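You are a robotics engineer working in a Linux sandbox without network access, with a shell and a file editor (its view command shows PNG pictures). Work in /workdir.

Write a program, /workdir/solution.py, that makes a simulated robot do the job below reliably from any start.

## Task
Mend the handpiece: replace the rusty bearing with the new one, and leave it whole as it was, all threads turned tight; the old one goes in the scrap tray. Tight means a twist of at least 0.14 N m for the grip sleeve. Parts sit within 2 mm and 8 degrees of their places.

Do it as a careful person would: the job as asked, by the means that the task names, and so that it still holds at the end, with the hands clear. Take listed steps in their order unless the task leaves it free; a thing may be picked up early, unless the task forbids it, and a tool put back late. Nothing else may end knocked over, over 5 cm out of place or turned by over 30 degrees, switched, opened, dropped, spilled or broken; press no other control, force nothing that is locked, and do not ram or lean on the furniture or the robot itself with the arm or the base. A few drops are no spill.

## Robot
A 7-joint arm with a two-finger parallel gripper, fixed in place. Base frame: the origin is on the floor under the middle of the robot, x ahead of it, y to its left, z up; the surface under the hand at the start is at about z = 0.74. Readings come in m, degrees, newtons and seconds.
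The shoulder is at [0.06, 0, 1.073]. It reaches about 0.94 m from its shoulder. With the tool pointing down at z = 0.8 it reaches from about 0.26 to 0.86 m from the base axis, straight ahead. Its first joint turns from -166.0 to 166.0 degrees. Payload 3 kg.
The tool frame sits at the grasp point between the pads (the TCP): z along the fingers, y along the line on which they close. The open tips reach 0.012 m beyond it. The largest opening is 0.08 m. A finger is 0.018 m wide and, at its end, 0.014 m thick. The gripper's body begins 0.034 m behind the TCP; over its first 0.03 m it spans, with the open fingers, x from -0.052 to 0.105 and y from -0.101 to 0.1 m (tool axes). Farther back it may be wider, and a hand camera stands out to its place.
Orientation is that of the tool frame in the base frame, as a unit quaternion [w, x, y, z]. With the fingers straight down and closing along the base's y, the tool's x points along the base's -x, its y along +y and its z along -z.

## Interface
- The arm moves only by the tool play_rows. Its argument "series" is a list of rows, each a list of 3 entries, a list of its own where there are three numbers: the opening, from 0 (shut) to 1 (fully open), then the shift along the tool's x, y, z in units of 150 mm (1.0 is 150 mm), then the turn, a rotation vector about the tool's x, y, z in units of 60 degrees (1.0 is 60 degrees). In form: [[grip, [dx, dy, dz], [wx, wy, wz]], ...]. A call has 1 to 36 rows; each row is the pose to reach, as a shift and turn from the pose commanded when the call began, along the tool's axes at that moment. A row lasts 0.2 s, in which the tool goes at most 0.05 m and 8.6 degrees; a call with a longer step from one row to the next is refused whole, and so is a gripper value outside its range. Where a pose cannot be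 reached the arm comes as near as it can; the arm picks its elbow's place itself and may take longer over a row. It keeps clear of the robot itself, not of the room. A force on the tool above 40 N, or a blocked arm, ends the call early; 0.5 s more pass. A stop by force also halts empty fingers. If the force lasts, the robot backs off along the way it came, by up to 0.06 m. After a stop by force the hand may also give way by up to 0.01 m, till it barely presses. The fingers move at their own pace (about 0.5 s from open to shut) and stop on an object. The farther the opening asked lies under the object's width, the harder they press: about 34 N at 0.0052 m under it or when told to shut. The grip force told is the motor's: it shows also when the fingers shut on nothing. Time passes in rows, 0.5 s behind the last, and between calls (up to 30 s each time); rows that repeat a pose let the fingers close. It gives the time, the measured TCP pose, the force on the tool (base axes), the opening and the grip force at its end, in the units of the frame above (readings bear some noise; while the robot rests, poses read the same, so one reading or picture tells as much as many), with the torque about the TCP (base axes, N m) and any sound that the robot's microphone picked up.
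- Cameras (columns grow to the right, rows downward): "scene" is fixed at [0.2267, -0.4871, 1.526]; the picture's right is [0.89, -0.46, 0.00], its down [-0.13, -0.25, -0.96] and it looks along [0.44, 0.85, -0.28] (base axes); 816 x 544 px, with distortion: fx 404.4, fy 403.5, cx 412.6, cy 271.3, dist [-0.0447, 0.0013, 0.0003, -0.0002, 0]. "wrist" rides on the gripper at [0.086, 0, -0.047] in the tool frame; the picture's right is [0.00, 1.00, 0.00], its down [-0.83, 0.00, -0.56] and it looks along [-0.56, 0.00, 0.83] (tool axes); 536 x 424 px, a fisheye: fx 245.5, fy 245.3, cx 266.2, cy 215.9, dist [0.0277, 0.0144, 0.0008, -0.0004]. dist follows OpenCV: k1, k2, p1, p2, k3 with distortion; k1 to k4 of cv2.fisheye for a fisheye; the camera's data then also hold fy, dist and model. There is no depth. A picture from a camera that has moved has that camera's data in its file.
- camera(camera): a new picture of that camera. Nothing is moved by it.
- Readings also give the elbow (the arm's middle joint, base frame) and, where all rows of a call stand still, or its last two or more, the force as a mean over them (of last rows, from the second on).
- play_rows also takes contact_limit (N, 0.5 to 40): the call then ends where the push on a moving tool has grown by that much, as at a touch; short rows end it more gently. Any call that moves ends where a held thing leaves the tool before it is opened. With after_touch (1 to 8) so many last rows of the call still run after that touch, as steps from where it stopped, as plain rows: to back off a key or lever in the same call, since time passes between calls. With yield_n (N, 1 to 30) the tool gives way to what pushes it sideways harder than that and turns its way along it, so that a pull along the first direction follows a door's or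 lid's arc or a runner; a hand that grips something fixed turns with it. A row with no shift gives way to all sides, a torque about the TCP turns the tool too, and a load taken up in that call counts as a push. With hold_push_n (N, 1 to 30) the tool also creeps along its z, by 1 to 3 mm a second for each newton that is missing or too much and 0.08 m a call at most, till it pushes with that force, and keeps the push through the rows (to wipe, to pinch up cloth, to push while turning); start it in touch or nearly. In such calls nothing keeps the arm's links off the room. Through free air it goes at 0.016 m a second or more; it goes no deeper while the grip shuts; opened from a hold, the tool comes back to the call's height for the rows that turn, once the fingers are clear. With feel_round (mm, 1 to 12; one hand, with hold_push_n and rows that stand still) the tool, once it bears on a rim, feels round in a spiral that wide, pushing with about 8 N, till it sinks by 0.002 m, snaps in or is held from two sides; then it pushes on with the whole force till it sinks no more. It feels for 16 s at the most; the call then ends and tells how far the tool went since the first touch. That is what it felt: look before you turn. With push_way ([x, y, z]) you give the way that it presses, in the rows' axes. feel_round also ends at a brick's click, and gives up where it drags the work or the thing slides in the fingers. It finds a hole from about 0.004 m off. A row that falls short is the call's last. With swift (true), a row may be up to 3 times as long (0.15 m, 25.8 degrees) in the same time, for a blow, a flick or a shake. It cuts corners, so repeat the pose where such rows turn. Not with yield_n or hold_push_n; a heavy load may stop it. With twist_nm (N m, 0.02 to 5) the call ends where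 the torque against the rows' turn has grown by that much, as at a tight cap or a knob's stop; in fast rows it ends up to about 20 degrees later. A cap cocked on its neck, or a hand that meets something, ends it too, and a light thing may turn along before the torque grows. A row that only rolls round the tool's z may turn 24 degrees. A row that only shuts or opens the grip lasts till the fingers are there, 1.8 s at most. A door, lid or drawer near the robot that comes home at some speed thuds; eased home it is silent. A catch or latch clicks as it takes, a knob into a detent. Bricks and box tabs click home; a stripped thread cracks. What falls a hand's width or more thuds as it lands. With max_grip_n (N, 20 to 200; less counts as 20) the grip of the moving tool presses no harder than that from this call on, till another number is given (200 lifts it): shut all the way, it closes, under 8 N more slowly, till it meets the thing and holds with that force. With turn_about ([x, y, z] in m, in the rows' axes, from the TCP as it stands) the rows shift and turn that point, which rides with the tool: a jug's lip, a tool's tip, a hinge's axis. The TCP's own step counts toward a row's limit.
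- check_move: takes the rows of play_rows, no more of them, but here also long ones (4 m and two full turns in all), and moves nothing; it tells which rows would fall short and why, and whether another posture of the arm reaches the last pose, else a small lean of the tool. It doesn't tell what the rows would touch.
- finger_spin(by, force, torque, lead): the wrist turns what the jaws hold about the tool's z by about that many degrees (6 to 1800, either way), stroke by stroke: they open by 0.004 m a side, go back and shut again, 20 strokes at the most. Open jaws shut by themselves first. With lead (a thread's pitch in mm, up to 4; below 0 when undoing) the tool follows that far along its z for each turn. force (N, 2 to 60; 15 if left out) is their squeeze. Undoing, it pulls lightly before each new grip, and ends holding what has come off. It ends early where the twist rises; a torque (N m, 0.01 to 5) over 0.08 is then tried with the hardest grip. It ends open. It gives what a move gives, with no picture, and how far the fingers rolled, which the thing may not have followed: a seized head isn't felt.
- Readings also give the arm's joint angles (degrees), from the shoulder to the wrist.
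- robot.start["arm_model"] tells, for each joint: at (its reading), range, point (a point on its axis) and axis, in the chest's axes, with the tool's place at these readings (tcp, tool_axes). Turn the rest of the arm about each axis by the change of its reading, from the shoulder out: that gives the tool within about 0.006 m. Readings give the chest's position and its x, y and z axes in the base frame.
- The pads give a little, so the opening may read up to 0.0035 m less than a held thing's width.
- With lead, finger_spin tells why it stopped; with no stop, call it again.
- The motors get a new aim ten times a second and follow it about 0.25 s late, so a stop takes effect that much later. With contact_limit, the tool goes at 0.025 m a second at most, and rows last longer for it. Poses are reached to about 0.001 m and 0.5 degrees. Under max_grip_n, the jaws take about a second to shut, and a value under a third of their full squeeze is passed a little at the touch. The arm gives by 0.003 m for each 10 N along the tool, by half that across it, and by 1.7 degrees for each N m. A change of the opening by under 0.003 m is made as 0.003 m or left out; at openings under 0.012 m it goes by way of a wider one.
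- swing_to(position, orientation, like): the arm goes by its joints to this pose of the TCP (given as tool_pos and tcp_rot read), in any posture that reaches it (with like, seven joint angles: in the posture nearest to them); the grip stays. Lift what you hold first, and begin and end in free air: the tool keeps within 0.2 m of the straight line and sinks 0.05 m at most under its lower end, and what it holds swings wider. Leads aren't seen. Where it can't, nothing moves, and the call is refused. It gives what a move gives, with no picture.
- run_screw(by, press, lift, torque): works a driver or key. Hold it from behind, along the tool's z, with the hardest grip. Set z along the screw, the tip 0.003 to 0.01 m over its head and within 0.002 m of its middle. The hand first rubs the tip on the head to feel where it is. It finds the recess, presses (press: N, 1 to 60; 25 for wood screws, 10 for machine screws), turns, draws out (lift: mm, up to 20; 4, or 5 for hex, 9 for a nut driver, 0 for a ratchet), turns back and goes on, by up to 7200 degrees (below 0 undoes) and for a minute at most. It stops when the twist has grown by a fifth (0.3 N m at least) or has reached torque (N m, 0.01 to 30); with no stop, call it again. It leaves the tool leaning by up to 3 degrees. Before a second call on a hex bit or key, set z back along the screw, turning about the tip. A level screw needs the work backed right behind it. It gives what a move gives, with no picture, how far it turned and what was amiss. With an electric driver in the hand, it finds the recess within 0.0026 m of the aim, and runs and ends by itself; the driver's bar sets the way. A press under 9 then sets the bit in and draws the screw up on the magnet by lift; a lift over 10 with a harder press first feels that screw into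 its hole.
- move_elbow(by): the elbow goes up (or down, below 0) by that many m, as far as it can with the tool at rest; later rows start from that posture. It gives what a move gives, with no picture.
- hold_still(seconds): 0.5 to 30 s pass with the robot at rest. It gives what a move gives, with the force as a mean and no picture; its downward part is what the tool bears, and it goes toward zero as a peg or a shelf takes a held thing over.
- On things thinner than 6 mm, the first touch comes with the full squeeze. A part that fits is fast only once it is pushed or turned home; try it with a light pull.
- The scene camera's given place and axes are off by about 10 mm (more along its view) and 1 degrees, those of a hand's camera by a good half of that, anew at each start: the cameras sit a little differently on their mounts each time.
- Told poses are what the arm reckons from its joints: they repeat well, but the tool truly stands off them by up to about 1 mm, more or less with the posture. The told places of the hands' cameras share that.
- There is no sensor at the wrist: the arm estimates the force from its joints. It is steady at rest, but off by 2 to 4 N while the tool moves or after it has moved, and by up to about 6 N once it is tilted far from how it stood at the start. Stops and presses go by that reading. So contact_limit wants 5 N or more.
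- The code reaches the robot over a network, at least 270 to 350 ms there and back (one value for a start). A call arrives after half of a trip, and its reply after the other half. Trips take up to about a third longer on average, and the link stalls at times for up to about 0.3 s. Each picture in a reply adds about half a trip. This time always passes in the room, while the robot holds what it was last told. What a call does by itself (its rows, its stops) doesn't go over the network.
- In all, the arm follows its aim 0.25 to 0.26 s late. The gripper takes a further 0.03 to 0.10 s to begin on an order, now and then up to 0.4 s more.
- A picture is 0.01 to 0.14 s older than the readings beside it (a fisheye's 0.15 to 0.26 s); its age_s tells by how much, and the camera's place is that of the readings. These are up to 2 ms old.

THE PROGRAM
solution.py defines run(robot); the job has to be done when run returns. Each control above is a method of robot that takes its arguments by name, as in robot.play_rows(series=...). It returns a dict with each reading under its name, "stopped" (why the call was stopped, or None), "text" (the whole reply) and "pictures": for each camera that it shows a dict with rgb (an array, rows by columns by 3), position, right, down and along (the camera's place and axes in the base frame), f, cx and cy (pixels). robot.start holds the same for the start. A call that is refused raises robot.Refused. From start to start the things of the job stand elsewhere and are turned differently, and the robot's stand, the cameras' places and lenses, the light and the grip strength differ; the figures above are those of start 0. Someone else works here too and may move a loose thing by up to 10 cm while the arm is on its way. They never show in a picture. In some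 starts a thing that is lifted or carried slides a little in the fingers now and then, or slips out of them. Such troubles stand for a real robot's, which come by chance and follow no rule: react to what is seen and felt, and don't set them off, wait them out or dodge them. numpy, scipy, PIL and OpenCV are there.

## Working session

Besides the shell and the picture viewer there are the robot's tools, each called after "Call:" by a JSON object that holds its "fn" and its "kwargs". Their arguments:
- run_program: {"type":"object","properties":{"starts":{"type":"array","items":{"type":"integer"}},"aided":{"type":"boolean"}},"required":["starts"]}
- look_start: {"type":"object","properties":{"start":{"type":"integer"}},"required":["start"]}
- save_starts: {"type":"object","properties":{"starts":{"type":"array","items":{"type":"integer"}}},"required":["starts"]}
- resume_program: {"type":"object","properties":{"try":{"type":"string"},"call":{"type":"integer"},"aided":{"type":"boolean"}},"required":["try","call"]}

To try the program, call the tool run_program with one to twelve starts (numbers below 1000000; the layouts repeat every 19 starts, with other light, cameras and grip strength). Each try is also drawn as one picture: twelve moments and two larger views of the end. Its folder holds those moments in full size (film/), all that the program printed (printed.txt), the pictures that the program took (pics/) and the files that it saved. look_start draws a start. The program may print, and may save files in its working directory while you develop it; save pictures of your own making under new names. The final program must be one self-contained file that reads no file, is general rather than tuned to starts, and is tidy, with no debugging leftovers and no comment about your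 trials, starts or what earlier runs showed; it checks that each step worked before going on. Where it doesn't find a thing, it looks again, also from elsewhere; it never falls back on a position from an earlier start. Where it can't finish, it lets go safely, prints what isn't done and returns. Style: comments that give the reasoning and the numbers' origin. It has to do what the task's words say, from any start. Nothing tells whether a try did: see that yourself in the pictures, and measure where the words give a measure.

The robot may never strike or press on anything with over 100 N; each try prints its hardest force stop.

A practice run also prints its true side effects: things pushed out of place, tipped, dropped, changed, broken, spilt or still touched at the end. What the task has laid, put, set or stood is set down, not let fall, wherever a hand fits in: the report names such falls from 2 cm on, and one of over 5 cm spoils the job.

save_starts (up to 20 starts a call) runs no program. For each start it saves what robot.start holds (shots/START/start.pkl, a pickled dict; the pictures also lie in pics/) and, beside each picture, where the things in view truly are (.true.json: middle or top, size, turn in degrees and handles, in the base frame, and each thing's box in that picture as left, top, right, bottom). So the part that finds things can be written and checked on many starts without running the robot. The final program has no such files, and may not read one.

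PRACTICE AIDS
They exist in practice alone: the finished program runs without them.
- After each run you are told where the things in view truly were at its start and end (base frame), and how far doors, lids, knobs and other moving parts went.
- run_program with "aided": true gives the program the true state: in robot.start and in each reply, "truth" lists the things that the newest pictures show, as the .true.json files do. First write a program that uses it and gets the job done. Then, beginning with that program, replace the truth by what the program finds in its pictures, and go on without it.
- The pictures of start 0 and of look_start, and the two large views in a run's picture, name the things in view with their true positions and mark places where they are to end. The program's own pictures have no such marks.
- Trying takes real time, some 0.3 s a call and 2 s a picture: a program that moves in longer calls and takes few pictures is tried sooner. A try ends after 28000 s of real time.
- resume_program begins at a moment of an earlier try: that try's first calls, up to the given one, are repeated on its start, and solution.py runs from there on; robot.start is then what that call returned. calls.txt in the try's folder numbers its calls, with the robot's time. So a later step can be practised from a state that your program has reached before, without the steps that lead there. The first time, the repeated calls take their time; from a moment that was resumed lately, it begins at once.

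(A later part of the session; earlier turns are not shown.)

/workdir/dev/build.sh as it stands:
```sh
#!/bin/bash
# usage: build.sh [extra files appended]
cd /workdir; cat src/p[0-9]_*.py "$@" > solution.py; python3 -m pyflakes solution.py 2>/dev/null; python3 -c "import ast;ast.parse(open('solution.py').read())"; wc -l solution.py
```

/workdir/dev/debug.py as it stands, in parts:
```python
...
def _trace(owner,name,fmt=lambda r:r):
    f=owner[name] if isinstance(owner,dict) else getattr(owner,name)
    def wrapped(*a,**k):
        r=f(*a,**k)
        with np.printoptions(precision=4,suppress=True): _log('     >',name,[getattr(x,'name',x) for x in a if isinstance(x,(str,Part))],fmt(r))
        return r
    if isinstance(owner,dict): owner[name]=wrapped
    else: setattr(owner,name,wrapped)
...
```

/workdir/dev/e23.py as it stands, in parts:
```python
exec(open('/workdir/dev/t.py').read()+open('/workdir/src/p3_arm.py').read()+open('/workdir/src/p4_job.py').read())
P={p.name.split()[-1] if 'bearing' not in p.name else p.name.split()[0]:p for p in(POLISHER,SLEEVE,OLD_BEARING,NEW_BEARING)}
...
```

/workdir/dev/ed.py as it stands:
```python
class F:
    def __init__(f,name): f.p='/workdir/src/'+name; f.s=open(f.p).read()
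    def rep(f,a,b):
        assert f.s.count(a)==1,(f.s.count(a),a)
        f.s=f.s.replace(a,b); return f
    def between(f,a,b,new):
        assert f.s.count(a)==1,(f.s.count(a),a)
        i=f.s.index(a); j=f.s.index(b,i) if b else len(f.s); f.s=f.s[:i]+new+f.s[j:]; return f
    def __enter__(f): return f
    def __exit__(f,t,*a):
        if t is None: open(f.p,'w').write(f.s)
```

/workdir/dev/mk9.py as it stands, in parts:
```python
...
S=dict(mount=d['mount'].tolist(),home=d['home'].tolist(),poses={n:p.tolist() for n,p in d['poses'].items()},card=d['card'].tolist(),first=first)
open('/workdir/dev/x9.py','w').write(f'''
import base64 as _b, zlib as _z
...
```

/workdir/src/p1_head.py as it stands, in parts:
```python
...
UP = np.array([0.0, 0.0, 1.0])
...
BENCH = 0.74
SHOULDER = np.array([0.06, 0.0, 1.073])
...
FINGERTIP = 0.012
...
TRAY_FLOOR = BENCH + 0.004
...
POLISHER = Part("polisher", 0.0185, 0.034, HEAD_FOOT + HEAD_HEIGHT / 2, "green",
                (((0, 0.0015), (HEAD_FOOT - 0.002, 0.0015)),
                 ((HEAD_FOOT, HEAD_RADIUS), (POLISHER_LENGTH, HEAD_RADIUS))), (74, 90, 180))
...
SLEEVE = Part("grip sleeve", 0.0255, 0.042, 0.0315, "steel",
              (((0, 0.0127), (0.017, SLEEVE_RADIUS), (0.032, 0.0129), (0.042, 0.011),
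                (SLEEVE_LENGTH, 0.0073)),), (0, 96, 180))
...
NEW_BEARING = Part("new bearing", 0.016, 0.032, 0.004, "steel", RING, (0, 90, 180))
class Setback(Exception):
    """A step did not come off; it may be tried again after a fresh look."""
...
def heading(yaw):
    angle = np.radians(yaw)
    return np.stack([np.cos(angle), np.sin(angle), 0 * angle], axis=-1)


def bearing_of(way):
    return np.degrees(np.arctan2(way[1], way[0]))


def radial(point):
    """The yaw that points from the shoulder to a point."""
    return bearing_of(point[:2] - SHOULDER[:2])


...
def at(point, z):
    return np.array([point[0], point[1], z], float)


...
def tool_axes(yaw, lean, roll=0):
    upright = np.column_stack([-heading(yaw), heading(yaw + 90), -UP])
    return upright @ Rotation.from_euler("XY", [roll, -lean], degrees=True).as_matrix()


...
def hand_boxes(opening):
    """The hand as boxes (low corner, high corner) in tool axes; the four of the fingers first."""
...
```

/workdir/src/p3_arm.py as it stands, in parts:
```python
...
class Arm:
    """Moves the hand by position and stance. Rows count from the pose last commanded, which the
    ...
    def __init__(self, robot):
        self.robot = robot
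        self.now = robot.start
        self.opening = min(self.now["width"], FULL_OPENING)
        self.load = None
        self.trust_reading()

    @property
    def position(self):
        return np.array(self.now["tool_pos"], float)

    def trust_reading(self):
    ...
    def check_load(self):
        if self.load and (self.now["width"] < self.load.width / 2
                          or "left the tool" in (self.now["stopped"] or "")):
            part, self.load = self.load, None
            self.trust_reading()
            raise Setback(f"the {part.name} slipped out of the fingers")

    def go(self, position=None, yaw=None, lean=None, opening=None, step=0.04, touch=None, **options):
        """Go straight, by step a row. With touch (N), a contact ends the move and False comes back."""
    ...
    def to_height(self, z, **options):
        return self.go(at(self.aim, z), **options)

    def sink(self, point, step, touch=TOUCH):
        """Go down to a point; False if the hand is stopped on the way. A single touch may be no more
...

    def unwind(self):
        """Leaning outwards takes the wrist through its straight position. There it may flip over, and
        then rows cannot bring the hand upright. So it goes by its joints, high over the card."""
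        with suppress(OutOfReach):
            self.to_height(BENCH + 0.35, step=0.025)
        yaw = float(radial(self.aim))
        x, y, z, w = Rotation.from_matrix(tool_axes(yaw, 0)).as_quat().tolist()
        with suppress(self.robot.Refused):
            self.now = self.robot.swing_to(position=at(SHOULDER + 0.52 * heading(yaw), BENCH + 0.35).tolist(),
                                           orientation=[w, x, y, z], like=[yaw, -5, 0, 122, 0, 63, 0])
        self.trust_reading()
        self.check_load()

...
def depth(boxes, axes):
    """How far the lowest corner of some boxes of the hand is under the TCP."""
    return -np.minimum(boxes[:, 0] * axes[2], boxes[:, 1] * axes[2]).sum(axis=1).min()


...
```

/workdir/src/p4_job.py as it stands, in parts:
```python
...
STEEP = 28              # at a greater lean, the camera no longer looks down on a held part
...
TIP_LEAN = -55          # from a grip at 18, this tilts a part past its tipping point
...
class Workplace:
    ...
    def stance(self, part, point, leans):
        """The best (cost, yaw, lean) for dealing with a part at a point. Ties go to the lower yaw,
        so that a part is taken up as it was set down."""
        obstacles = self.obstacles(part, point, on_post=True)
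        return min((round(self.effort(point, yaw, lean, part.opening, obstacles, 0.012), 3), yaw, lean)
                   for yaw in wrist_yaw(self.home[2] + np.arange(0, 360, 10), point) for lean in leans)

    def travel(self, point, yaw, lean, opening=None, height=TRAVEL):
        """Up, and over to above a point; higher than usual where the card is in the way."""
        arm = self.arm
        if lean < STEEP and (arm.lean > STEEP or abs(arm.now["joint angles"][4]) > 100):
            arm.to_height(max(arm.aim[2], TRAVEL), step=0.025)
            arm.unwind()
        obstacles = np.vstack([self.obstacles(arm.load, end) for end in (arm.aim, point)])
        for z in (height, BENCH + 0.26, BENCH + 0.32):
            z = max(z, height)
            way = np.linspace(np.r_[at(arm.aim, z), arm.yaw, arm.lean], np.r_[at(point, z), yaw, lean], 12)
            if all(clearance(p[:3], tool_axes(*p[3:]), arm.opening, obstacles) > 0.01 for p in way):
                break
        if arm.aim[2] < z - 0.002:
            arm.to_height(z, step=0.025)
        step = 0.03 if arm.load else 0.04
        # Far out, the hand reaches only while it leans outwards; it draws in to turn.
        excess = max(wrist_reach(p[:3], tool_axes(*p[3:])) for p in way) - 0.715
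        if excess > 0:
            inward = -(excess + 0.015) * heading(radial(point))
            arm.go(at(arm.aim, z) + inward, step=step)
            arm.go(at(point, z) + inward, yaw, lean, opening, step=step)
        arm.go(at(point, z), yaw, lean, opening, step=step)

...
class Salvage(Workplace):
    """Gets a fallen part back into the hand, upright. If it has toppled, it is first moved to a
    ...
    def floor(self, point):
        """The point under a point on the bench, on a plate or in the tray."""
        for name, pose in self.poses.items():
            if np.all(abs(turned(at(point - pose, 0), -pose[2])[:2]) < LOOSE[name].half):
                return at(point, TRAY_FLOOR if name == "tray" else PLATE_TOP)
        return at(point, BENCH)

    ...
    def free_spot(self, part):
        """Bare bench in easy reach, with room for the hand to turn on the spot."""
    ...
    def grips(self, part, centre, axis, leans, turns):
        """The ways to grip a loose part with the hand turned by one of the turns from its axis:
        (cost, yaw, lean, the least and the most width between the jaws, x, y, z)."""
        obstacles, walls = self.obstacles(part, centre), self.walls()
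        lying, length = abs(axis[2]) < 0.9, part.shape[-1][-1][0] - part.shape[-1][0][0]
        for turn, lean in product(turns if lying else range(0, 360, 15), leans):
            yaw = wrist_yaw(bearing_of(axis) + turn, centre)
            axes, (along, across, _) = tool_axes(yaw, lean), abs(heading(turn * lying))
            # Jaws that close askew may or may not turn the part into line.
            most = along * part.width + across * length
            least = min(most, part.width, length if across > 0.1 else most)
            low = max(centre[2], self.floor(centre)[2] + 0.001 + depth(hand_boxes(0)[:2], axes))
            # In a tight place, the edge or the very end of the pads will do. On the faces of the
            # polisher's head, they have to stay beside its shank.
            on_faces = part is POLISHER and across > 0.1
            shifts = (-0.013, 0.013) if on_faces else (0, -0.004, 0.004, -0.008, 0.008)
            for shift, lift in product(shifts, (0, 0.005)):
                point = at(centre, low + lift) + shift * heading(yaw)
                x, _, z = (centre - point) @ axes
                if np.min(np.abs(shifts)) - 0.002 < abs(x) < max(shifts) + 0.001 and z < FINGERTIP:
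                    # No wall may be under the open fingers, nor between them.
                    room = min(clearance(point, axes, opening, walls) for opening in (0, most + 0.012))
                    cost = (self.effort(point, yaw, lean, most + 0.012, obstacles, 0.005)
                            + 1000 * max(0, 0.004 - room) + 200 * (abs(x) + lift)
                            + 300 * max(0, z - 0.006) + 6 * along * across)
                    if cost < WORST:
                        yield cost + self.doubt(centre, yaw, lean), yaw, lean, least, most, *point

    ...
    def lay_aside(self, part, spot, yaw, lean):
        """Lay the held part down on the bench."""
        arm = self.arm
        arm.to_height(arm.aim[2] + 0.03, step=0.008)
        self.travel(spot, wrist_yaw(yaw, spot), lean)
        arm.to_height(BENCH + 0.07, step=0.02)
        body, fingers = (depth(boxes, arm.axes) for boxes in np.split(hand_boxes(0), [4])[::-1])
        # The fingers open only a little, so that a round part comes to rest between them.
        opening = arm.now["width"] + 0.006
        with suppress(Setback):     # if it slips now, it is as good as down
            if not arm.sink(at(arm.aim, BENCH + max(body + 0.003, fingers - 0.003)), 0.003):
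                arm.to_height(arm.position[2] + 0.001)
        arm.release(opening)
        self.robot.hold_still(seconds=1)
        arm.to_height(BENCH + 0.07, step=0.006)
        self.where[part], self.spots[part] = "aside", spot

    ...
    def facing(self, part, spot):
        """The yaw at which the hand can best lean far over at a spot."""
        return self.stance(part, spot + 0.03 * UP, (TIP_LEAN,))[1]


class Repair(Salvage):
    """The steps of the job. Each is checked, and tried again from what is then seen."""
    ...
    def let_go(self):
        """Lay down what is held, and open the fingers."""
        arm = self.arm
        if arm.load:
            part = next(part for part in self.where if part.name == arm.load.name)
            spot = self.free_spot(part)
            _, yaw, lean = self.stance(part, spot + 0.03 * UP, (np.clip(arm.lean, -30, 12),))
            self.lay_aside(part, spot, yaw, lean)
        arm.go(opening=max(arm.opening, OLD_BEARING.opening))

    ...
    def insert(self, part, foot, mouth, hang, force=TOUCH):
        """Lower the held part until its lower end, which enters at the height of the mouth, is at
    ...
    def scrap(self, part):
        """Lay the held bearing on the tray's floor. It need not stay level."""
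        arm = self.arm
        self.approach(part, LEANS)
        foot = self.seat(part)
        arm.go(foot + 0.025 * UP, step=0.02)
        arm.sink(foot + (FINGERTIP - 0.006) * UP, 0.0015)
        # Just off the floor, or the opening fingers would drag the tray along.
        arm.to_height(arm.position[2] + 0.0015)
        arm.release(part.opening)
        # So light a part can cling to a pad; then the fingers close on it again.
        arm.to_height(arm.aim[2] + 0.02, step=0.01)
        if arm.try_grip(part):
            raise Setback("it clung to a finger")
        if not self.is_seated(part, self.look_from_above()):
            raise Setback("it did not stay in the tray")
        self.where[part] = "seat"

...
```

View /workdir/runs/065_start81/film.png

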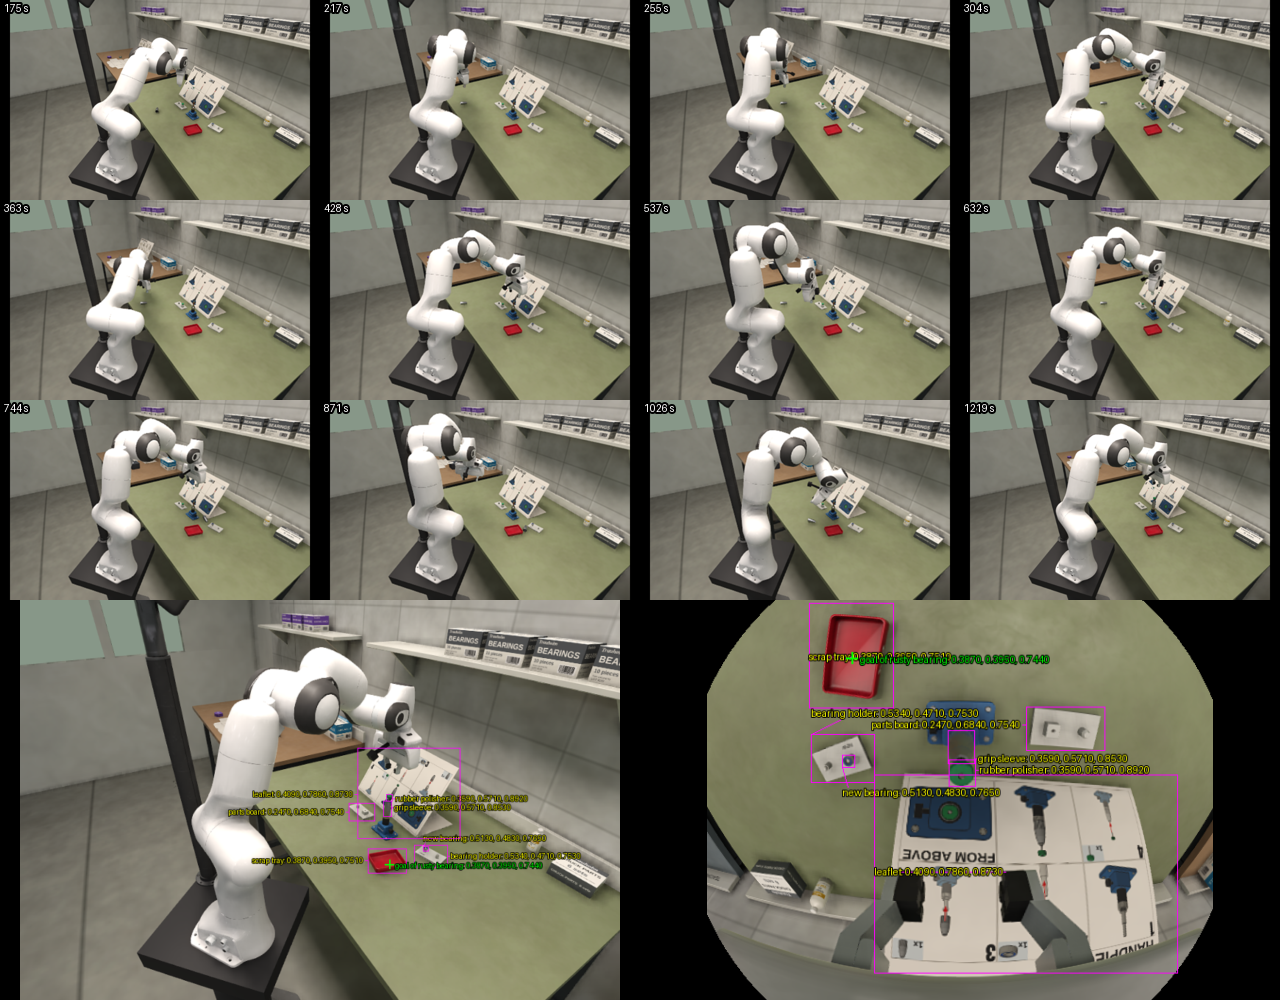

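```bash
cd /workdir; cat > /tmp/ed6.py <<'E'
import sys; sys.path.insert(0,'/workdir/dev')
from ed import F
with F('p4_job.py') as f:
    f.rep("+ 300 * max(0, z - 0.006) + 6 * along * across)","+ 300 * max(0, z - 0.006) + (1 + 6 * along) * across)")
E
python3 /tmp/ed6.py
cat > dev/x14.py <<'E'
# forced faults: polisher and new bearing are laid aside; the sleeve is tipped over and scooped the wrong way round once
_trace(globals(),'fit_part',lambda r:(round(float(r[0]),2),r[1],'tilt',round(np.degrees(np.arccos(r[2][2]))),'az',round(bearing_of(r[2]))))
_insp=Salvage.inspect
def _insp2(self,part,near):
    r=_insp(self,part,near); print('  truth',part.name,[(t['centre'],t['tilt']) for t in getattr(self.robot,'truth',None) or [] if part.name in t['name']]); return r
Salvage.inspect=_insp2
_find=Salvage.find; _FL=[1]; _NB=[1,1]
def _find2(self,part):
    c,a=_find(self,part); print('  found',np.round(c,3),round(np.degrees(np.arccos(a[2]))))
    if _FL and part is SLEEVE and self.where[part]=='aside' and abs(a[2])<0.5:
        _FL.pop(); a=a*[-1,-1,1]; print('FLIPPED')
    return c,a
Salvage.find=_find2
def _park(self,part):
    if part is POLISHER: raise Setback('forced')
    spot=self.free_spot(part); self.lay_aside(part,spot,self.facing(part,spot),TIP_LEAN)
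Repair.park=_park
_fit=Repair.fit
def _fit2(self,part):
    if part is NEW_BEARING and _NB: _NB.pop(); raise Setback('forced')
    _fit(self,part)
Repair.fit=_fit2
PROBES=PROBES[:5]
E
dev/build.sh dev/debug.py dev/x14.py
```

```text
1722 solution.py
```

Call:
{"fn": "run_program", "kwargs": {"starts": [80,75,72,77], "aided": true}}

```text
start 80: the program ran to its end; ended at 558 s after 243 calls; force stops 0; side effects: motor sleeve is still touched; picture: runs/066_start80/film.png
truly, at the start (base frame, m): new bearing middle [0.485, 0.548, 0.765], turned -40.0 degrees; grip sleeve middle [0.395, 0.677, 0.853], turned -45.0 degrees; rubber polisher middle [0.395, 0.677, 0.892], turned -45.0 degrees; scrap tray top [0.543, 0.665, 0.744], turned 32.0 degrees
truly, at the end (base frame, m): new bearing middle [0.395, 0.678, 0.861], turned -42.0 degrees; grip sleeve middle [0.381, 0.572, 1.181], turned 93.0 degrees; rusty bearing middle [0.537, 0.658, 0.747], turned -45.0 degrees; scrap tray top [0.543, 0.665, 0.744], turned 32.0 degrees
polisher: forced
polisher: forced
new bearing: forced
new bearing: forced
  truth new bearing [([0.191, 0.618, 0.743], 0)]
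  found [0.191 0.618 0.743] 180
  truth grip sleeve [([0.377, 0.479, 0.753], 96)]
  found [0.376 0.479 0.753] 96
FLIPPED
grip sleeve: it would not go into its place
grip sleeve: it would not go into its place
grip sleeve: the arm fell short of a pose
grip sleeve: the arm fell short of a pose
grip sleeve: the arm fell short of a pose
grip sleeve: the arm fell short of a pose
grip sleeve: the arm fell short of a pose
grip sleeve: the arm fell short of a pose
grip sleeve: the arm fell short of a pose
grip sleeve: the arm fell short of a pose
grip sleeve: the arm fell short of a pose
grip sleeve: the arm fell short of a pose
grip sleeve: the arm fell short of a pose
grip sleeve: the arm fell short of a pose
grip sleeve: the arm fell short of a pose
grip sleeve: the arm fell short of a pose
grip sleeve: the arm fell short of a pose
grip sleeve: the arm fell short of a pose
grip sleeve: the arm fell short of a pose
grip sleeve: the arm fell short of a pose
grip sleeve: the arm fell short of a pose
grip sleeve: the arm fell short of a pose
grip sleeve: the arm fell short of a pose
grip sleeve: the arm fell short of a pose
grip sleeve: the arm fell short of a pose
grip sleeve: the arm fell short of a pose
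grip sleeve: the arm fell short of a pose
Could not put on the grip sleeve: the grip sleeve could not be moved.
The hand could not be withdrawn: the arm fell short of a pose.
Not done: put on the grip sleeve; tighten the grip sleeve; put in the polisher; press the polisher home.

start 75: the program ran to its end; ended at 801 s after 288 calls; force stops 1, the hardest at 40 N; side effects: none; picture: runs/066_start75/film.png
truly, at the start (base frame, m): new bearing middle [0.464, 0.506, 0.765], turned -17.0 degrees; grip sleeve middle [0.43, 0.642, 0.853], turned -45.0 degrees; rubber polisher middle [0.43, 0.642, 0.892], turned -45.0 degrees; scrap tray top [0.542, 0.63, 0.744], turned -81.0 degrees
truly, at the end (base frame, m): grip sleeve middle [0.43, 0.642, 0.853], turned 87.0 degrees; rubber polisher middle [0.43, 0.642, 0.892], turned 105.0 degrees; rusty bearing middle [0.546, 0.631, 0.747], turned 94.0 degrees; scrap tray top [0.542, 0.631, 0.744], turned -81.0 degrees; scrap tray middle [0.542, 0.631, 0.751], turned -81.0 degrees; bearing holder middle [0.487, 0.499, 0.753], turned -17.0 degrees; parts board middle [0.317, 0.755, 0.754], turned -45.0 degrees; leaflet middle [0.686, 0.813, 0.873], turned -34.0 degrees
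polisher: forced
polisher: forced
new bearing: forced
new bearing: forced
  truth new bearing [([0.39, 0.403, 0.743], 0)]
  found [0.391 0.403 0.743] 0
  truth grip sleeve [([0.225, 0.628, 0.753], 96)]
  found [0.226 0.628 0.753] 96
FLIPPED
grip sleeve: it would not go into its place
grip sleeve: it would not go into its place
  truth grip sleeve [([0.239, 0.658, 0.753], 96)]
  found [0.239 0.658 0.753] 96
  truth polisher [([0.371, 0.552, 0.746], 72)]
  found [0.36  0.548 0.75 ] 73
The handpiece is mended.

start 72: the program ran to its end; ended at 978 s after 340 calls; force stops 1, the hardest at 40 N; side effects: none; picture: runs/066_start72/film.png
truly, at the start (base frame, m): new bearing middle [0.452, 0.451, 0.765], turned -30.0 degrees; grip sleeve middle [0.465, 0.536, 0.853], turned -45.0 degrees; rubber polisher middle [0.465, 0.536, 0.892], turned -45.0 degrees; scrap tray top [0.589, 0.556, 0.744], turned -57.0 degrees
truly, at the end (base frame, m): grip sleeve middle [0.465, 0.536, 0.854], turned -179.0 degrees; rubber polisher middle [0.465, 0.536, 0.892], turned 166.0 degrees; rusty bearing middle [0.588, 0.554, 0.747], turned -70.0 degrees; scrap tray top [0.589, 0.556, 0.744], turned -57.0 degrees; bearing holder middle [0.473, 0.44, 0.753], turned -30.0 degrees; scrap tray middle [0.589, 0.556, 0.751], turned -57.0 degrees; parts board middle [0.352, 0.649, 0.754], turned -45.0 degrees; leaflet middle [0.749, 0.723, 0.873], turned -39.0 degrees
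polisher: forced
polisher: forced
new bearing: forced
new bearing: forced
  truth new bearing [([0.406, 0.336, 0.743], 0)]
  found [0.406 0.336 0.743] 180
  truth grip sleeve [([0.275, 0.546, 0.753], 96)]
  found [0.274 0.545 0.753] 96
FLIPPED
grip sleeve: the grip sleeve slipped out of the fingers
  truth grip sleeve [([0.239, 0.481, 0.753], 96)]
  found [0.238 0.48  0.753] 96
  truth grip sleeve [([0.266, 0.536, 0.753], 96)]
  found [0.266 0.536 0.753] 96
  truth polisher [([0.251, 0.37, 0.746], 72)]
polisher: it was not found
  truth polisher [([0.251, 0.37, 0.746], 72)]
  found [0.258 0.38  0.751] 72
  truth polisher [([0.31, 0.416, 0.75], 90)]
  found [0.323 0.415 0.75 ] 93
The handpiece is mended.

start 77: the program ran to its end; ended at 867 s after 307 calls; force stops 0; side effects: none; picture: runs/066_start77/film.png
truly, at the start (base frame, m): new bearing middle [0.541, 0.376, 0.765], turned -38.0 degrees; grip sleeve middle [0.43, 0.501, 0.853], turned -45.0 degrees; rubber polisher middle [0.43, 0.501, 0.892], turned -45.0 degrees; scrap tray top [0.634, 0.432, 0.744], turned -43.0 degrees
truly, at the end (base frame, m): grip sleeve middle [0.43, 0.501, 0.853], turned -64.0 degrees; rubber polisher middle [0.43, 0.501, 0.892], turned 135.0 degrees; rusty bearing middle [0.636, 0.432, 0.747], turned -45.0 degrees; scrap tray top [0.634, 0.432, 0.744], turned -43.0 degrees; parts board middle [0.317, 0.614, 0.754], turned -45.0 degrees; leaflet middle [0.602, 0.688, 0.873], turned -44.0 degrees; bearing holder middle [0.56, 0.362, 0.753], turned -38.0 degrees; scrap tray middle [0.634, 0.432, 0.751], turned -43.0 degrees
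polisher: forced
polisher: forced
new bearing: forced
new bearing: forced
  truth new bearing []
  found [0.231 0.501 0.743] 180
  truth grip sleeve []
  found [0.437 0.315 0.753] 96
FLIPPED
grip sleeve: it would not go into its place
grip sleeve: it would not go into its place
  truth grip sleeve []
  found [0.463 0.323 0.753] 96
  truth polisher []
  found [0.275 0.326 0.745] 179
  truth polisher [([0.318, 0.36, 0.75], 90)]
  found [0.305 0.362 0.75 ] 91
The handpiece is mended.
```

```bash
cd /workdir; grep -n "" runs/066_start80/log.txt | grep -v "fit/insert\|revisit\|inspect\|track\|fit_part" | cut -c1-190 | awk -F: '$1>150' | sed -n 1,60p; for s in 75 72; do echo == $s; grep -n -B4 -A3 "40 N\|40N\|force" runs/066_start$s/log.txt | grep -v "changed by" | cut -c1-220 | head -24; done
```

```text
169: 376.9 _fit2/fit/release play [0.3946, 0.6778, 0.8708] y45 l0 F [1.2, -0.6, -0.5] T 0.04 w 0.0318 0.1 J3 10 J5 -9 J6 58   
170:     > stance new bearing [0.3941 0.6778 0.862 ] [ 0.   44.93  0.  ]
171: 378.6 fit/over_home/travel play [0.3943, 0.6779, 0.9395] y45 l0 F [0.3, 0.0, 0.7] T 0.08 w 0.0318 0.0 J3 10 J5 -8 J6 65   
172: 379.8 fit/over_home/travel play [0.3944, 0.6779, 0.9401] y45 l0 F [0.8, 0.6, -0.3] T 0.14 w 0.0318 0.0 J3 10 J5 -8 J6 65   
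173:   pic 021_bring-_fit2-fit 
174:     > is_home ['new bearing'] True
189: 416.4 rescue/seize/travel play [0.374, 0.4774, 0.9399] y-183 l0 F [0.3, 0.7, 0.5] T 0.01 w 0.0794 0.1 J3 25 J5 -9 J6 45   
190: 419.0 rescue/seize/travel play [0.3735, 0.4767, 0.9394] y-135 l41 F [-0.4, 1.2, -1.6] T 0.02 w 0.0371 0.0 J3 9 J5 -111 J6 4   
191: 427.1 rescue/seize/sink play [0.3739, 0.4773, 0.7956] y-135 l41 F [-0.3, 2.2, -0.7] T -0.21 w 0.0371 0.1 J3 20 J5 -142 J6 18 8  
192: 430.1 rescue/seize/sink play [0.3738, 0.4776, 0.7559] y-135 l41 F [0.8, 1.1, 0.0] T 0.03 w 0.0371 0.1 J3 21 J5 -146 J6 22 8  
193: 431.5 seize/grip/try_grip play [0.3739, 0.4776, 0.756] y-135 l41 F [0.9, 1.0, 0.3] T 0.03 w 0.0259 44.2 J3 21 J5 -146 J6 22   
194: 433.4 bring/take/rescue play [0.374, 0.4772, 0.7854] y-135 l40 F [0.1, 2.1, -1.5] T -0.21 w 0.0259 43.9 J3 21 J5 -143 J6 19   
195: 435.8 take/rescue/travel play [0.3735, 0.4763, 0.9401] y-135 l40 F [-0.9, 1.8, -2.2] T -0.15 w 0.0259 44.5 J3 11 J5 -110 J6 4   
196: 440.3 take/rescue/travel play [0.4016, 0.5186, 0.9406] y-256 l30 F [0.6, -1.3, -0.4] T 0.16 w 0.0259 44.0 J3 26 J5 36 J6 25   
197: 443.3 take/rescue/travel play [0.4118, 0.534, 0.9406] y57 l56 F [0.2, 2.5, -1.0] T -0.04 w 0.0259 43.7 J3 -30 J5 164 J6 13   
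198:     > stance grip sleeve [0.3941 0.6778 0.8595] [ 7.   44.93 56.  ]
199: 445.4 fit/over_home/travel play [0.394, 0.6782, 0.9412] y45 l56 F [0.0, 1.6, -2.3] T -0.17 w 0.0259 44.0 J3 -39 J5 154 J6 -10   
200:   pic 025_bring-_fit2-fit [('grip s', [0.396, 0.681, 0.938], 168)]
222:     > stance grip sleeve [0.3941 0.6778 0.8595] [ 7.   44.93 56.  ]
223: 475.0 fit/over_home/travel play [0.3933, 0.6748, 0.9399] y45 l56 F [0.4, 1.9, -1.3] T -0.17 w 0.0259 44.5 J3 -40 J5 134 J6 -8   
224: 476.2 fit/over_home/travel play [0.3946, 0.6778, 0.9397] y45 l56 F [-1.0, 2.0, -2.4] T -0.2 w 0.0259 43.8 J3 -38 J5 133 J6 -8   
225:   pic 026_bring-_fit2-fit [('grip s', [0.397, 0.681, 0.937], 168)]
247:     > stance grip sleeve [0.3741 0.4778 0.77  ] [ 1.5  44.93 12.  ]
248: 506.6 bring/let_go/lay_aside play [0.3922, 0.6748, 0.9539] y45 l56 F [0.3, 1.5, -2.8] T -0.14 w 0.0259 43.9 J3 -38 J5 126 J6 -9   
249: 507.8 let_go/lay_aside/travel play [0.3921, 0.6748, 0.9537] y45 l56 F [0.3, 1.5, -2.8] T -0.15 w 0.0259 44.1 J3 -38 J5 126 J6 -9   
250: 510.0 lay_aside/travel/unwind play [0.3923, 0.6737, 1.0898] y45 l56 F [0.1, 1.4, -2.7] T -0.19 w 0.0259 44.0 J3 -1 J5 126 J6 -30   
251: 512.0 let_go/lay_aside/travel play [0.384, 0.5923, 1.0264] y45 l39 F [0.2, 1.0, -1.2] T -0.07 w 0.0259 43.9 J3 -9 J5 164 J6 -33   
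252:     > stance grip sleeve [0.3741 0.4778 0.77  ] [ 1.5  44.93 12.  ]
253: 513.7 bring/let_go/lay_aside play [0.3841, 0.5914, 1.033] y45 l39 F [-0.9, 1.2, -1.0] T -0.19 w 0.0259 44.2 J3 -9 J5 163 J6 -33   
254:     > stance grip sleeve [0.3741 0.4778 0.77  ] [ 1.5  44.93 12.  ]
255: 515.5 bring/let_go/lay_aside play [0.3836, 0.591, 1.0403] y45 l40 F [0.5, 0.8, -1.1] T -0.05 w 0.0259 43.9 J3 -9 J5 163 J6 -33   
256:     > stance grip sleeve [0.3741 0.4778 0.77  ] [ 1.5  44.93 12.  ]
257: 517.3 bring/let_go/lay_aside play [0.3833, 0.5894, 1.0459] y46 l40 F [0.4, 0.8, -2.0] T 0.01 w 0.0259 44.0 J3 -9 J5 163 J6 -32   
258:     > stance grip sleeve [0.3741 0.4778 0.77  ] [ 1.5  44.93 12.  ]
259: 519.0 bring/let_go/lay_aside play [0.3827, 0.5887, 1.0527] y46 l41 F [-0.2, 0.7, -2.4] T 0.06 w 0.0259 44.4 J3 -9 J5 162 J6 -32   
260:     > stance grip sleeve [0.3741 0.4778 0.77  ] [ 1.5  44.93 12.  ]
261: 520.8 bring/let_go/lay_aside play [0.3827, 0.5874, 1.0596] y46 l41 F [0.3, 2.4, -1.0] T 0.03 w 0.0259 43.9 J3 -9 J5 162 J6 -32   
262:     > stance grip sleeve [0.3741 0.4778 0.77  ] [ 1.5  44.93 12.  ]
263: 522.6 bring/let_go/lay_aside play [0.3832, 0.5866, 1.066] y46 l42 F [-0.1, 1.9, -2.4] T -0.04 w 0.0259 44.3 J3 -9 J5 161 J6 -33   
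264:     > stance grip sleeve [0.3741 0.4778 0.77  ] [ 1.5  44.93 12.  ]
265: 524.5 bring/let_go/lay_aside play [0.3819, 0.5862, 1.072] y46 l42 F [0.4, 2.7, -2.6] T -0.07 w 0.0259 44.3 J3 -9 J5 160 J6 -33   
266:     > stance grip sleeve [0.3741 0.4778 0.77  ] [ 1.5  44.93 12.  ]
267: 526.3 bring/let_go/lay_aside play [0.3816, 0.5848, 1.0787] y46 l43 F [0.4, 1.4, -2.6] T -0.08 w 0.0259 44.7 J3 -8 J5 160 J6 -33   
268:     > stance grip sleeve [0.3741 0.4778 0.77  ] [ 1.5  44.93 12.  ]
269: 528.0 bring/let_go/lay_aside play [0.3819, 0.5841, 1.085] y46 l43 F [0.6, 2.0, -1.9] T -0.13 w 0.0259 43.7 J3 -13 J5 164 J6 -33   
270:     > stance grip sleeve [0.3741 0.4778 0.77  ] [ 1.5  44.93 12.  ]
271: 529.8 bring/let_go/lay_aside play [0.3817, 0.5834, 1.0908] y46 l44 F [0.7, 1.2, -1.7] T -0.1 w 0.0259 44.2 J3 -13 J5 163 J6 -33   
272:     > stance grip sleeve [0.3741 0.4778 0.77  ] [ 1.5  44.93 12.  ]
273: 531.6 bring/let_go/lay_aside play [0.3812, 0.5824, 1.097] y46 l44 F [0.3, 2.5, -1.6] T -0.09 w 0.0259 44.5 J3 -12 J5 163 J6 -33   
274:     > stance grip sleeve [0.3741 0.4778 0.77  ] [ 1.5  44.93 12.  ]
275: 533.5 bring/let_go/lay_aside play [0.3809, 0.5811, 1.1028] y46 l45 F [1.3, 2.3, -0.7] T -0.19 w 0.0259 44.0 J3 -13 J5 162 J6 -33   
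276:     > stance grip sleeve [0.3741 0.4778 0.77  ] [ 1.5  44.93 12.  ]
277: 535.3 bring/let_go/lay_aside play [0.3807, 0.5807, 1.1102] y47 l45 F [0.1, 1.5, -1.7] T -0.16 w 0.0259 44.1 J3 -13 J5 162 J6 -33   
278:     > stance grip sleeve [0.3741 0.4778 0.77  ] [ 1.5  44.93 12.  ]
279: 537.1 bring/let_go/lay_aside play [0.3808, 0.5793, 1.116] y47 l45 F [0.7, 1.3, -1.8] T -0.06 w 0.0259 44.0 J3 -12 J5 162 J6 -33   
280:     > stance grip sleeve [0.3741 0.4778 0.77  ] [ 1.5  44.93 12.  ]
281: 538.9 bring/let_go/lay_aside play [0.3814, 0.5785, 1.122] y47 l46 F [-0.5, 1.4, -2.1] T -0.21 w 0.0259 44.2 J3 -12 J5 162 J6 -33   
282:     > stance grip sleeve [0.3741 0.4778 0.77  ] [ 1.5  44.93 12.  ]
283: 540.8 bring/let_go/lay_aside play [0.3806, 0.5777, 1.1285] y47 l46 F [-0.1, 2.2, -1.5] T -0.25 w 0.0259 43.7 J3 -12 J5 161 J6 -33   
284:     > stance grip sleeve [0.3741 0.4778 0.77  ] [ 1.5  44.93 12.  ]
== 75
88- 236.7 bring/scrap/approach play [0.5423, 0.6313, 0.8002] y-175 l10 F [-1.5, -1.8, 0.3] T 0.05 w 0.0161 39.1 J3 23 J5 -35 J6 54   
89-   pic 012_bring-scrap-approach [('rusty ', [0.544, 0.631, 0.793], 10)]
90- 238.6 bring/scrap play [0.5428, 0.6311, 0.7688] y-175 l10 F [-0.2, -0.9, 0.0] T 0.03 w 0.0161 38.6 J3 22 J5 -36 J6 52   
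91- 241.6 bring/scrap/sink play [0.5432, 0.6309, 0.7576] y-175 l10 F [0.5, -0.7, 2.0] T -0.05 w 0.0161 38.8 J3 22 J5 -36 J6 52 6 row 11: touch; the commanded pose now lies on the row's line 
92: 243.3 bring/scrap/sink play [0.543, 0.6308, 0.7576] y-175 l10 F [-0.4, -0.6, 2.2] T -0.02 w 0.0161 39.1 J3 22 J5 -36 J6 52 6 row 5: the force on the tool passed its limit at 40 N (the r 
93- 244.6 bring/scrap play [0.5432, 0.631, 0.7589] y-175 l10 F [-0.1, -0.9, -1.3] T 0.02 w 0.0161 38.9 J3 22 J5 -36 J6 52   
94- 246.0 bring/scrap/release play [0.5432, 0.631, 0.7589] y-175 l10 F [-0.1, -1.0, -0.9] T 0.01 w 0.0299 0.0 J3 22 J5 -36 J6 52   
95- 247.7 bring/scrap play [0.5435, 0.6313, 0.7787] y-175 l10 F [0.0, -1.7, -1.5] T -0.14 w 0.0299 0.1 J3 22 J5 -35 J6 53   
== 72
354- 865.7 take/rescue/lay_aside play [0.2578, 0.3796, 0.783] y56 l0 F [0.9, 0.6, -0.2] T -0.14 w 0.0184 36.7 J3 -3 J5 5 J6 13   
355- 868.1 rescue/lay_aside/travel play [0.2581, 0.3799, 0.9403] y56 l0 F [0.3, 2.7, -0.4] T 0.0 w 0.0181 37.3 J3 -4 J5 -1 J6 38   
356- 870.8 rescue/lay_aside/travel play [0.3251, 0.4165, 0.9395] y-4 l0 F [-0.6, 0.5, -0.4] T 0.0 w 0.0181 36.6 J3 -3 J5 0 J6 40   
357- 873.2 take/rescue/lay_aside play [0.325, 0.4158, 0.8096] y-4 l0 F [-1.2, -0.8, 2.0] T 0.08 w 0.0181 37.3 J3 -5 J5 5 J6 22   
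358: 878.2 rescue/lay_aside/sink play [0.3244, 0.4151, 0.7532] y-4 l0 F [0.1, -1.0, 0.8] T -0.02 w 0.0181 37.5 J3 -3 J5 6 J6 15 6 row 21: the force on the tool passed its limit at 40 N (the  
359- 879.6 rescue/lay_aside/sink play [0.3244, 0.4152, 0.7531] y-4 l0 F [0.8, 1.2, 1.2] T 0.02 w 0.0181 36.5 J3 -3 J5 6 J6 15 6 row 3: touch; the commanded pose now lies on the row's line, 
360- 880.8 take/rescue/lay_aside play [0.3245, 0.4151, 0.7539] y-4 l0 F [1.7, 1.4, -0.3] T -0.07 w 0.0181 36.9 J3 -3 J5 6 J6 15   
361- 882.2 rescue/lay_aside/release play [0.3245, 0.4151, 0.7539] y-4 l0 F [1.8, 1.3, -0.2] T -0.07 w 0.0241 0.1 J3 -3 J5 6 J6 15   
```

```bash
cd /workdir; awk '$2>505 && $2<514' runs/066_start80/calls.txt; cat > dev/x15.py <<'E'
def run(robot):
    arm=Arm(robot); print(robot.start['tool_pos'],robot.start['joint angles'],robot.start['width'])
    def q(yaw,lean):
        x,y,z,w=Rotation.from_matrix(tool_axes(yaw,lean)).as_quat().tolist(); return [w,x,y,z]
    r=float(radial(arm.aim))
    for name,pos,yaw,lean,like in (
        ('orig',at(SHOULDER+0.52*heading(r),BENCH+0.35),r,0,[r,-5,0,122,0,63,0]),
        ('j7 far',at(SHOULDER+0.52*heading(r),BENCH+0.35),r+90,0,[r,-5,0,122,0,63,-90]),
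        ('same pose',arm.aim,arm.yaw,arm.lean,[r,30,0,90,0,20,r-arm.yaw]),
        ('nolike',at(SHOULDER+0.52*heading(r),BENCH+0.35),r,0,None),
        ):
        try:
            o=robot.swing_to(position=pos.tolist(),orientation=q(yaw,lean),**({'like':like} if like else {})); print(name,'OK',o['tool_pos'],o['joint angles'],o['width'],o['text'][:300])
        except robot.Refused as e: print(name,'refused',e)
E
dev/build.sh dev/x15.py
```

```text
214 506.6 s play_rows
215 507.8 s play_rows
216 510.0 s play_rows
217 512.0 s play_rows
218 513.7 s play_rows
1656 solution.py
```

Call:
{"fn": "resume_program", "kwargs": {"try": "066_start80", "call": 216}}

```text
start 80: the program ran to its end; ended at 511 s after 4 calls; force stops 0; side effects: motor sleeve is still touched; picture: runs/067_start80/film.png
truly, at the start (base frame, m): new bearing middle [0.485, 0.548, 0.765], turned -40.0 degrees; grip sleeve middle [0.395, 0.677, 0.853], turned -45.0 degrees; rubber polisher middle [0.395, 0.677, 0.892], turned -45.0 degrees; scrap tray top [0.543, 0.665, 0.744], turned 32.0 degrees
truly, at the end (base frame, m): new bearing middle [0.395, 0.678, 0.861], turned -42.0 degrees; grip sleeve middle [0.395, 0.676, 1.087], turned 90.0 degrees; rusty bearing middle [0.537, 0.658, 0.747], turned -45.0 degrees; scrap tray top [0.543, 0.665, 0.744], turned 32.0 degrees; scrap tray middle [0.543, 0.665, 0.751], turned 32.0 degrees; bearing holder middle [0.504, 0.532, 0.753], turned -40.0 degrees; leaflet middle [0.655, 0.866, 0.873], turned -43.0 degrees
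[0.3925, 0.6737, 1.0898] [75.8, 36.3, -1.1, 72.8, 125.5, -30.1, -111.4] 0.0259
orig refused it found no way there; nothing moved
j7 far refused it found no way there; nothing moved
same pose refused it found no way there; nothing moved
nolike refused it found no way there; nothing moved
```

```bash
cd /workdir; cat > dev/x15.py <<'E'
def run(robot):
    arm=Arm(robot); arm.opening=0; print(robot.start['tool_pos'],robot.start['joint angles'],robot.start['width'])
    def q(yaw,lean):
        x,y,z,w=Rotation.from_matrix(tool_axes(yaw,lean)).as_quat().tolist(); return [w,x,y,z]
    r=float(radial(arm.aim))
    def attempt(name,pos,yaw,lean,like):
        try:
            o=robot.swing_to(position=pos.tolist(),orientation=q(yaw,lean),**({'like':like} if like else {})); print(name,'OK',o['tool_pos'],o['joint angles'],o['width'],o['text'][:100]); arm.now=o; arm.trust_reading(); return True
        except robot.Refused as e: print(name,'refused',e)
    attempt('same pose, same joints',arm.aim,arm.yaw,arm.lean,arm.now['joint angles'])
    arm.to_height(1.0); print(arm.now['joint angles'])
    if attempt('lower start',at(SHOULDER+0.52*heading(r),BENCH+0.35),r,0,[r,-5,0,122,0,63,0]): return
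    arm.to_height(1.09); print(arm.now['joint angles'])
    arm.go(opening=0.04)
    attempt('empty',at(SHOULDER+0.52*heading(r),BENCH+0.35),r,0,[r,-5,0,122,0,63,0])
E
dev/build.sh dev/x15.py; grep -h -B1 "swin \[" runs/066_start7*/log.txt | cut -c1-170
```

```text
1657 solution.py
 407.0 over_home/travel/unwind play [0.2706, 0.5414, 1.0902] y-134 l40 F [0.3, 0.6, 1.3] T 0.08 w 0.03 0.0 J3 34 J5 -37 J6 17   
 410.9 over_home/travel/unwind swin [0.2491, 0.485, 1.0902] y69 l0 F [2.6, 0.0, 1.2] T -0.08 w 0.03 0.0 J3 7 J5 1 J6 63   
--
 619.1 over_home/travel/unwind play [0.4628, 0.5349, 1.0902] y45 l56 F [0.0, 2.0, 2.5] T 0.07 w 0.0423 0.0 J3 -50 J5 102 J6 -4   
 622.6 over_home/travel/unwind swin [0.3728, 0.4148, 1.0899] y53 l0 F [0.7, 1.2, 1.0] T 0.06 w 0.0423 0.1 J3 -0 J5 -0 J6 63   
--
 967.3 over_home/travel/unwind play [0.4609, 0.5325, 1.0897] y46 l50 F [-0.5, 1.0, 1.9] T -0.04 w 0.0343 0.0 J3 -45 J5 -17 J6 -4   
 969.9 over_home/travel/unwind swin [0.3724, 0.4158, 1.0901] y53 l0 F [1.8, -0.1, 0.1] T 0.04 w 0.0343 0.1 J3 -2 J5 -0 J6 63   
--
 503.4 lay_aside/travel/unwind play [0.4285, 0.6391, 1.09] y45 l56 F [0.0, 0.8, -2.1] T -0.03 w 0.0258 39.1 J3 71 J5 -106 J6 37   
 507.6 lay_aside/travel/unwind swin [0.3196, 0.4502, 1.09] y60 l0 F [-0.5, -1.2, -1.8] T -0.2 w 0.0258 39.0 J3 5 J5 0 J6 63   
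--
 607.4 over_home/travel/unwind play [0.428, 0.64, 1.0901] y45 l56 F [-1.6, 0.6, -2.2] T -0.27 w 0.0423 0.1 J3 87 J5 -118 J6 54   
 612.1 over_home/travel/unwind swin [0.3192, 0.4509, 1.0903] y60 l0 F [-1.6, -0.1, -1.2] T 0.01 w 0.0423 0.1 J3 1 J5 0 J6 64   
--
 791.5 over_home/travel/unwind play [0.4257, 0.6389, 1.0899] y45 l34 F [-0.3, 0.0, 0.4] T -0.12 w 0.0345 0.1 J3 -27 J5 -1 J6 26   
 793.4 over_home/travel/unwind swin [0.3183, 0.4508, 1.0902] y60 l0 F [-0.2, 0.2, -1.3] T 0.03 w 0.0345 0.1 J3 -7 J5 -1 J6 63   
--
 593.4 over_home/travel/unwind play [0.4292, 0.4996, 1.0904] y45 l56 F [-0.2, 2.0, 0.2] T -0.17 w 0.0425 0.1 J3 100 J5 -122 J6 58   
 598.5 over_home/travel/unwind swin [0.3691, 0.4181, 1.0903] y53 l0 F [-0.7, 2.1, -1.0] T 0.02 w 0.0425 0.0 J3 2 J5 0 J6 63   
--
 855.7 over_home/travel/unwind play [0.4256, 0.4963, 1.09] y45 l50 F [0.4, 1.8, 0.1] T 0.12 w 0.0343 0.0 J3 -80 J5 39 J6 -6   
 859.2 over_home/travel/unwind swin [0.368, 0.4187, 1.0902] y54 l0 F [-0.5, 1.8, -1.0] T -0.02 w 0.0343 0.0 J3 2 J5 0 J6 63   
```

Call:
{"fn": "resume_program", "kwargs": {"try": "066_start80", "call": 216}}

```text
start 80: the program ran to its end; ended at 520 s after 6 calls; force stops 0; side effects: none; picture: runs/068_start80/film.png
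truly, at the start (base frame, m): new bearing middle [0.485, 0.548, 0.765], turned -40.0 degrees; grip sleeve middle [0.395, 0.677, 0.853], turned -45.0 degrees; rubber polisher middle [0.395, 0.677, 0.892], turned -45.0 degrees; scrap tray top [0.543, 0.665, 0.744], turned 32.0 degrees
truly, at the end (base frame, m): new bearing middle [0.395, 0.678, 0.861], turned -42.0 degrees; grip sleeve middle [0.504, 0.795, 0.753], turned 141.0 degrees; rubber polisher middle [0.262, 0.626, 0.746], turned -155.0 degrees; rusty bearing middle [0.537, 0.658, 0.747], turned -45.0 degrees; scrap tray top [0.543, 0.665, 0.744], turned 32.0 degrees; bearing holder middle [0.504, 0.532, 0.753], turned -40.0 degrees
[0.3925, 0.6737, 1.0898] [75.8, 36.3, -1.1, 72.8, 125.5, -30.1, -111.4] 0.0259
same pose, same joints OK [0.3924, 0.6737, 1.0899] [73.7, 36.1, 2.5, 73.5, 121.7, -30.9, -109.0] 0.0259 t: 511.1
tool_pos: [0.3924, 0.6737, 1.0899]
tcp_rot: [0.437, -0.339, 0.814, 0.181]
ft_force: [-0.1, 
[92.6, 41.7, -21.6, 87.0, 107.5, -17.1, -78.4]
lower start refused it found no way there; nothing moved
[70.8, 36.1, 7.0, 74.3, 117.3, -32.1, -106.5]
empty OK [0.2904, 0.466, 1.0898] [63.3, -5.7, 0.4, 122.4, -0.1, 63.1, -0.1] 0.0399 t: 519.9
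tool_pos: [0.2904, 0.466, 1.0898]
tcp_rot: [0.002, -0.529, 0.848, 0.0]
ft_force: [0.2, 0.4,
```

```bash
cd /workdir; cat > /tmp/ed7.py <<'E'
import sys; sys.path.insert(0,'/workdir/dev')
from ed import F
with F('p4_job.py') as f:
    f.rep('''        if lean < STEEP and (arm.lean > STEEP or abs(arm.now["joint angles"][4]) > 100):
''','''        if not arm.load and (arm.lean > STEEP or abs(arm.now["joint angles"][4]) > 100):
''')
    f.rep('''            _, yaw, lean = self.stance(part, spot + 0.03 * UP, (np.clip(arm.lean, -30, 12),))
''','''            # The camera stays off the bench at these leans, and even a flipped wrist reaches them.
            _, yaw, lean = self.stance(part, spot + 0.03 * UP, (np.clip(arm.lean, -30, 40),))
''')
    f.rep('''        body, fingers = (depth(boxes, arm.axes) for boxes in np.split(hand_boxes(0), [4])[::-1])
''','')
    f.rep('''            if not arm.sink(at(arm.aim, BENCH + max(body + 0.003, fingers - 0.003)), 0.003):
                arm.to_height(arm.position[2] + 0.001)
''','''            arm.set_down(BENCH)
''')
    f.rep('''        arm.sink(foot + (FINGERTIP - 0.006) * UP, 0.0015)
        # Just off the floor, or the opening fingers would drag the tray along.
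        arm.to_height(arm.position[2] + 0.0015)
''','''        arm.set_down(TRAY_FLOOR)
''')
with F('p3_arm.py') as f:
    f.rep('''    def unwind(self):''','''    def set_down(self, floor):
        """Lower the held part onto a floor. The hand stays just off it, or the opening fingers would
        drag a light tray along."""
        if not self.sink(at(self.aim, floor + depth(hand_boxes(0), self.axes) + 0.0025), 0.002):
            self.to_height(self.position[2] + 0.001)

    def unwind(self):''')
    f.rep('''then rows cannot bring the hand upright. So it goes by its joints, high over the card."""''','''then rows cannot bring the hand upright. So the empty hand goes by its joints, high over the card."""''')
    f.rep('''        self.trust_reading()
        self.check_load()

''','''        self.trust_reading()

''')
E
python3 /tmp/ed7.py; dev/build.sh dev/debug.py dev/x14.py; awk 'length>110{print FILENAME": "FNR}' src/*.py; grep -n -A32 "def sink" src/p3_arm.py; grep -n -A16 "def lay_aside\|def scrap" src/p4_job.py
```

```text
1724 solution.py
85:    def sink(self, point, step, touch=TOUCH):
86-        """Go down to a point; False if the hand is stopped on the way. A single touch may be no more
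87-        than noise in the force estimate, so it has to come twice at the same height."""
88-        for _ in range(5):
89-            before = self.position[2]
90-            if self.go(point, step=step, touch=touch):
91-                return True
92-            if before - self.position[2] < 0.001:
93-                break
94-        return False
95-
96-    def set_down(self, floor):
97-        """Lower the held part onto a floor. The hand stays just off it, or the opening fingers would
98-        drag a light tray along."""
99-        if not self.sink(at(self.aim, floor + depth(hand_boxes(0), self.axes) + 0.0025), 0.002):
100-            self.to_height(self.position[2] + 0.001)
101-
102-    def unwind(self):
103-        """Leaning outwards takes the wrist through its straight position. There it may flip over, and
104-        then rows cannot bring the hand upright. So the empty hand goes by its joints, high over the card."""
105-        with suppress(OutOfReach):
106-            self.to_height(BENCH + 0.35, step=0.025)
107-        yaw = float(radial(self.aim))
108-        x, y, z, w = Rotation.from_matrix(tool_axes(yaw, 0)).as_quat().tolist()
109-        with suppress(self.robot.Refused):
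110-            self.now = self.robot.swing_to(position=at(SHOULDER + 0.52 * heading(yaw), BENCH + 0.35).tolist(),
111-                                           orientation=[w, x, y, z], like=[yaw, -5, 0, 122, 0, 63, 0])
112-        self.trust_reading()
113-
114-    def try_grip(self, part, extra=0):
115-        """Shut the fingers; they open again unless they have closed on that part's width, or on up
116-        to an extra width more. The pads give by up to 0.0035."""
117-        self.go(opening=0, max_grip_n=200)
504:    def lay_aside(self, part, spot, yaw, lean):
505-        """Lay the held part down on the bench."""
506-        arm = self.arm
507-        arm.to_height(arm.aim[2] + 0.03, step=0.008)
508-        self.travel(spot, wrist_yaw(yaw, spot), lean)
509-        arm.to_height(BENCH + 0.07, step=0.02)
510-        # The fingers open only a little, so that a round part comes to rest between them.
511-        opening = arm.now["width"] + 0.006
512-        with suppress(Setback):     # if it slips now, it is as good as down
513-            arm.set_down(BENCH)
514-        arm.release(opening)
515-        self.robot.hold_still(seconds=1)
516-        arm.to_height(BENCH + 0.07, step=0.006)
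517-        self.where[part], self.spots[part] = "aside", spot
518-
519-    def rescue(self, part):
520-        """Take a loose part in the hand or, if it cannot be held upright yet, lay it down better."""
--
753:    def scrap(self, part):
754-        """Lay the held bearing on the tray's floor. It need not stay level."""
755-        arm = self.arm
756-        self.approach(part, LEANS)
757-        foot = self.seat(part)
758-        arm.go(foot + 0.025 * UP, step=0.02)
759-        arm.set_down(TRAY_FLOOR)
760-        arm.release(part.opening)
761-        # So light a part can cling to a pad; then the fingers close on it again.
762-        arm.to_height(arm.aim[2] + 0.02, step=0.01)
763-        if arm.try_grip(part):
764-            raise Setback("it clung to a finger")
765-        if not self.is_seated(part, self.look_from_above()):
766-            raise Setback("it did not stay in the tray")
767-        self.where[part] = "seat"
768-
769-    def fit(self, part):
```

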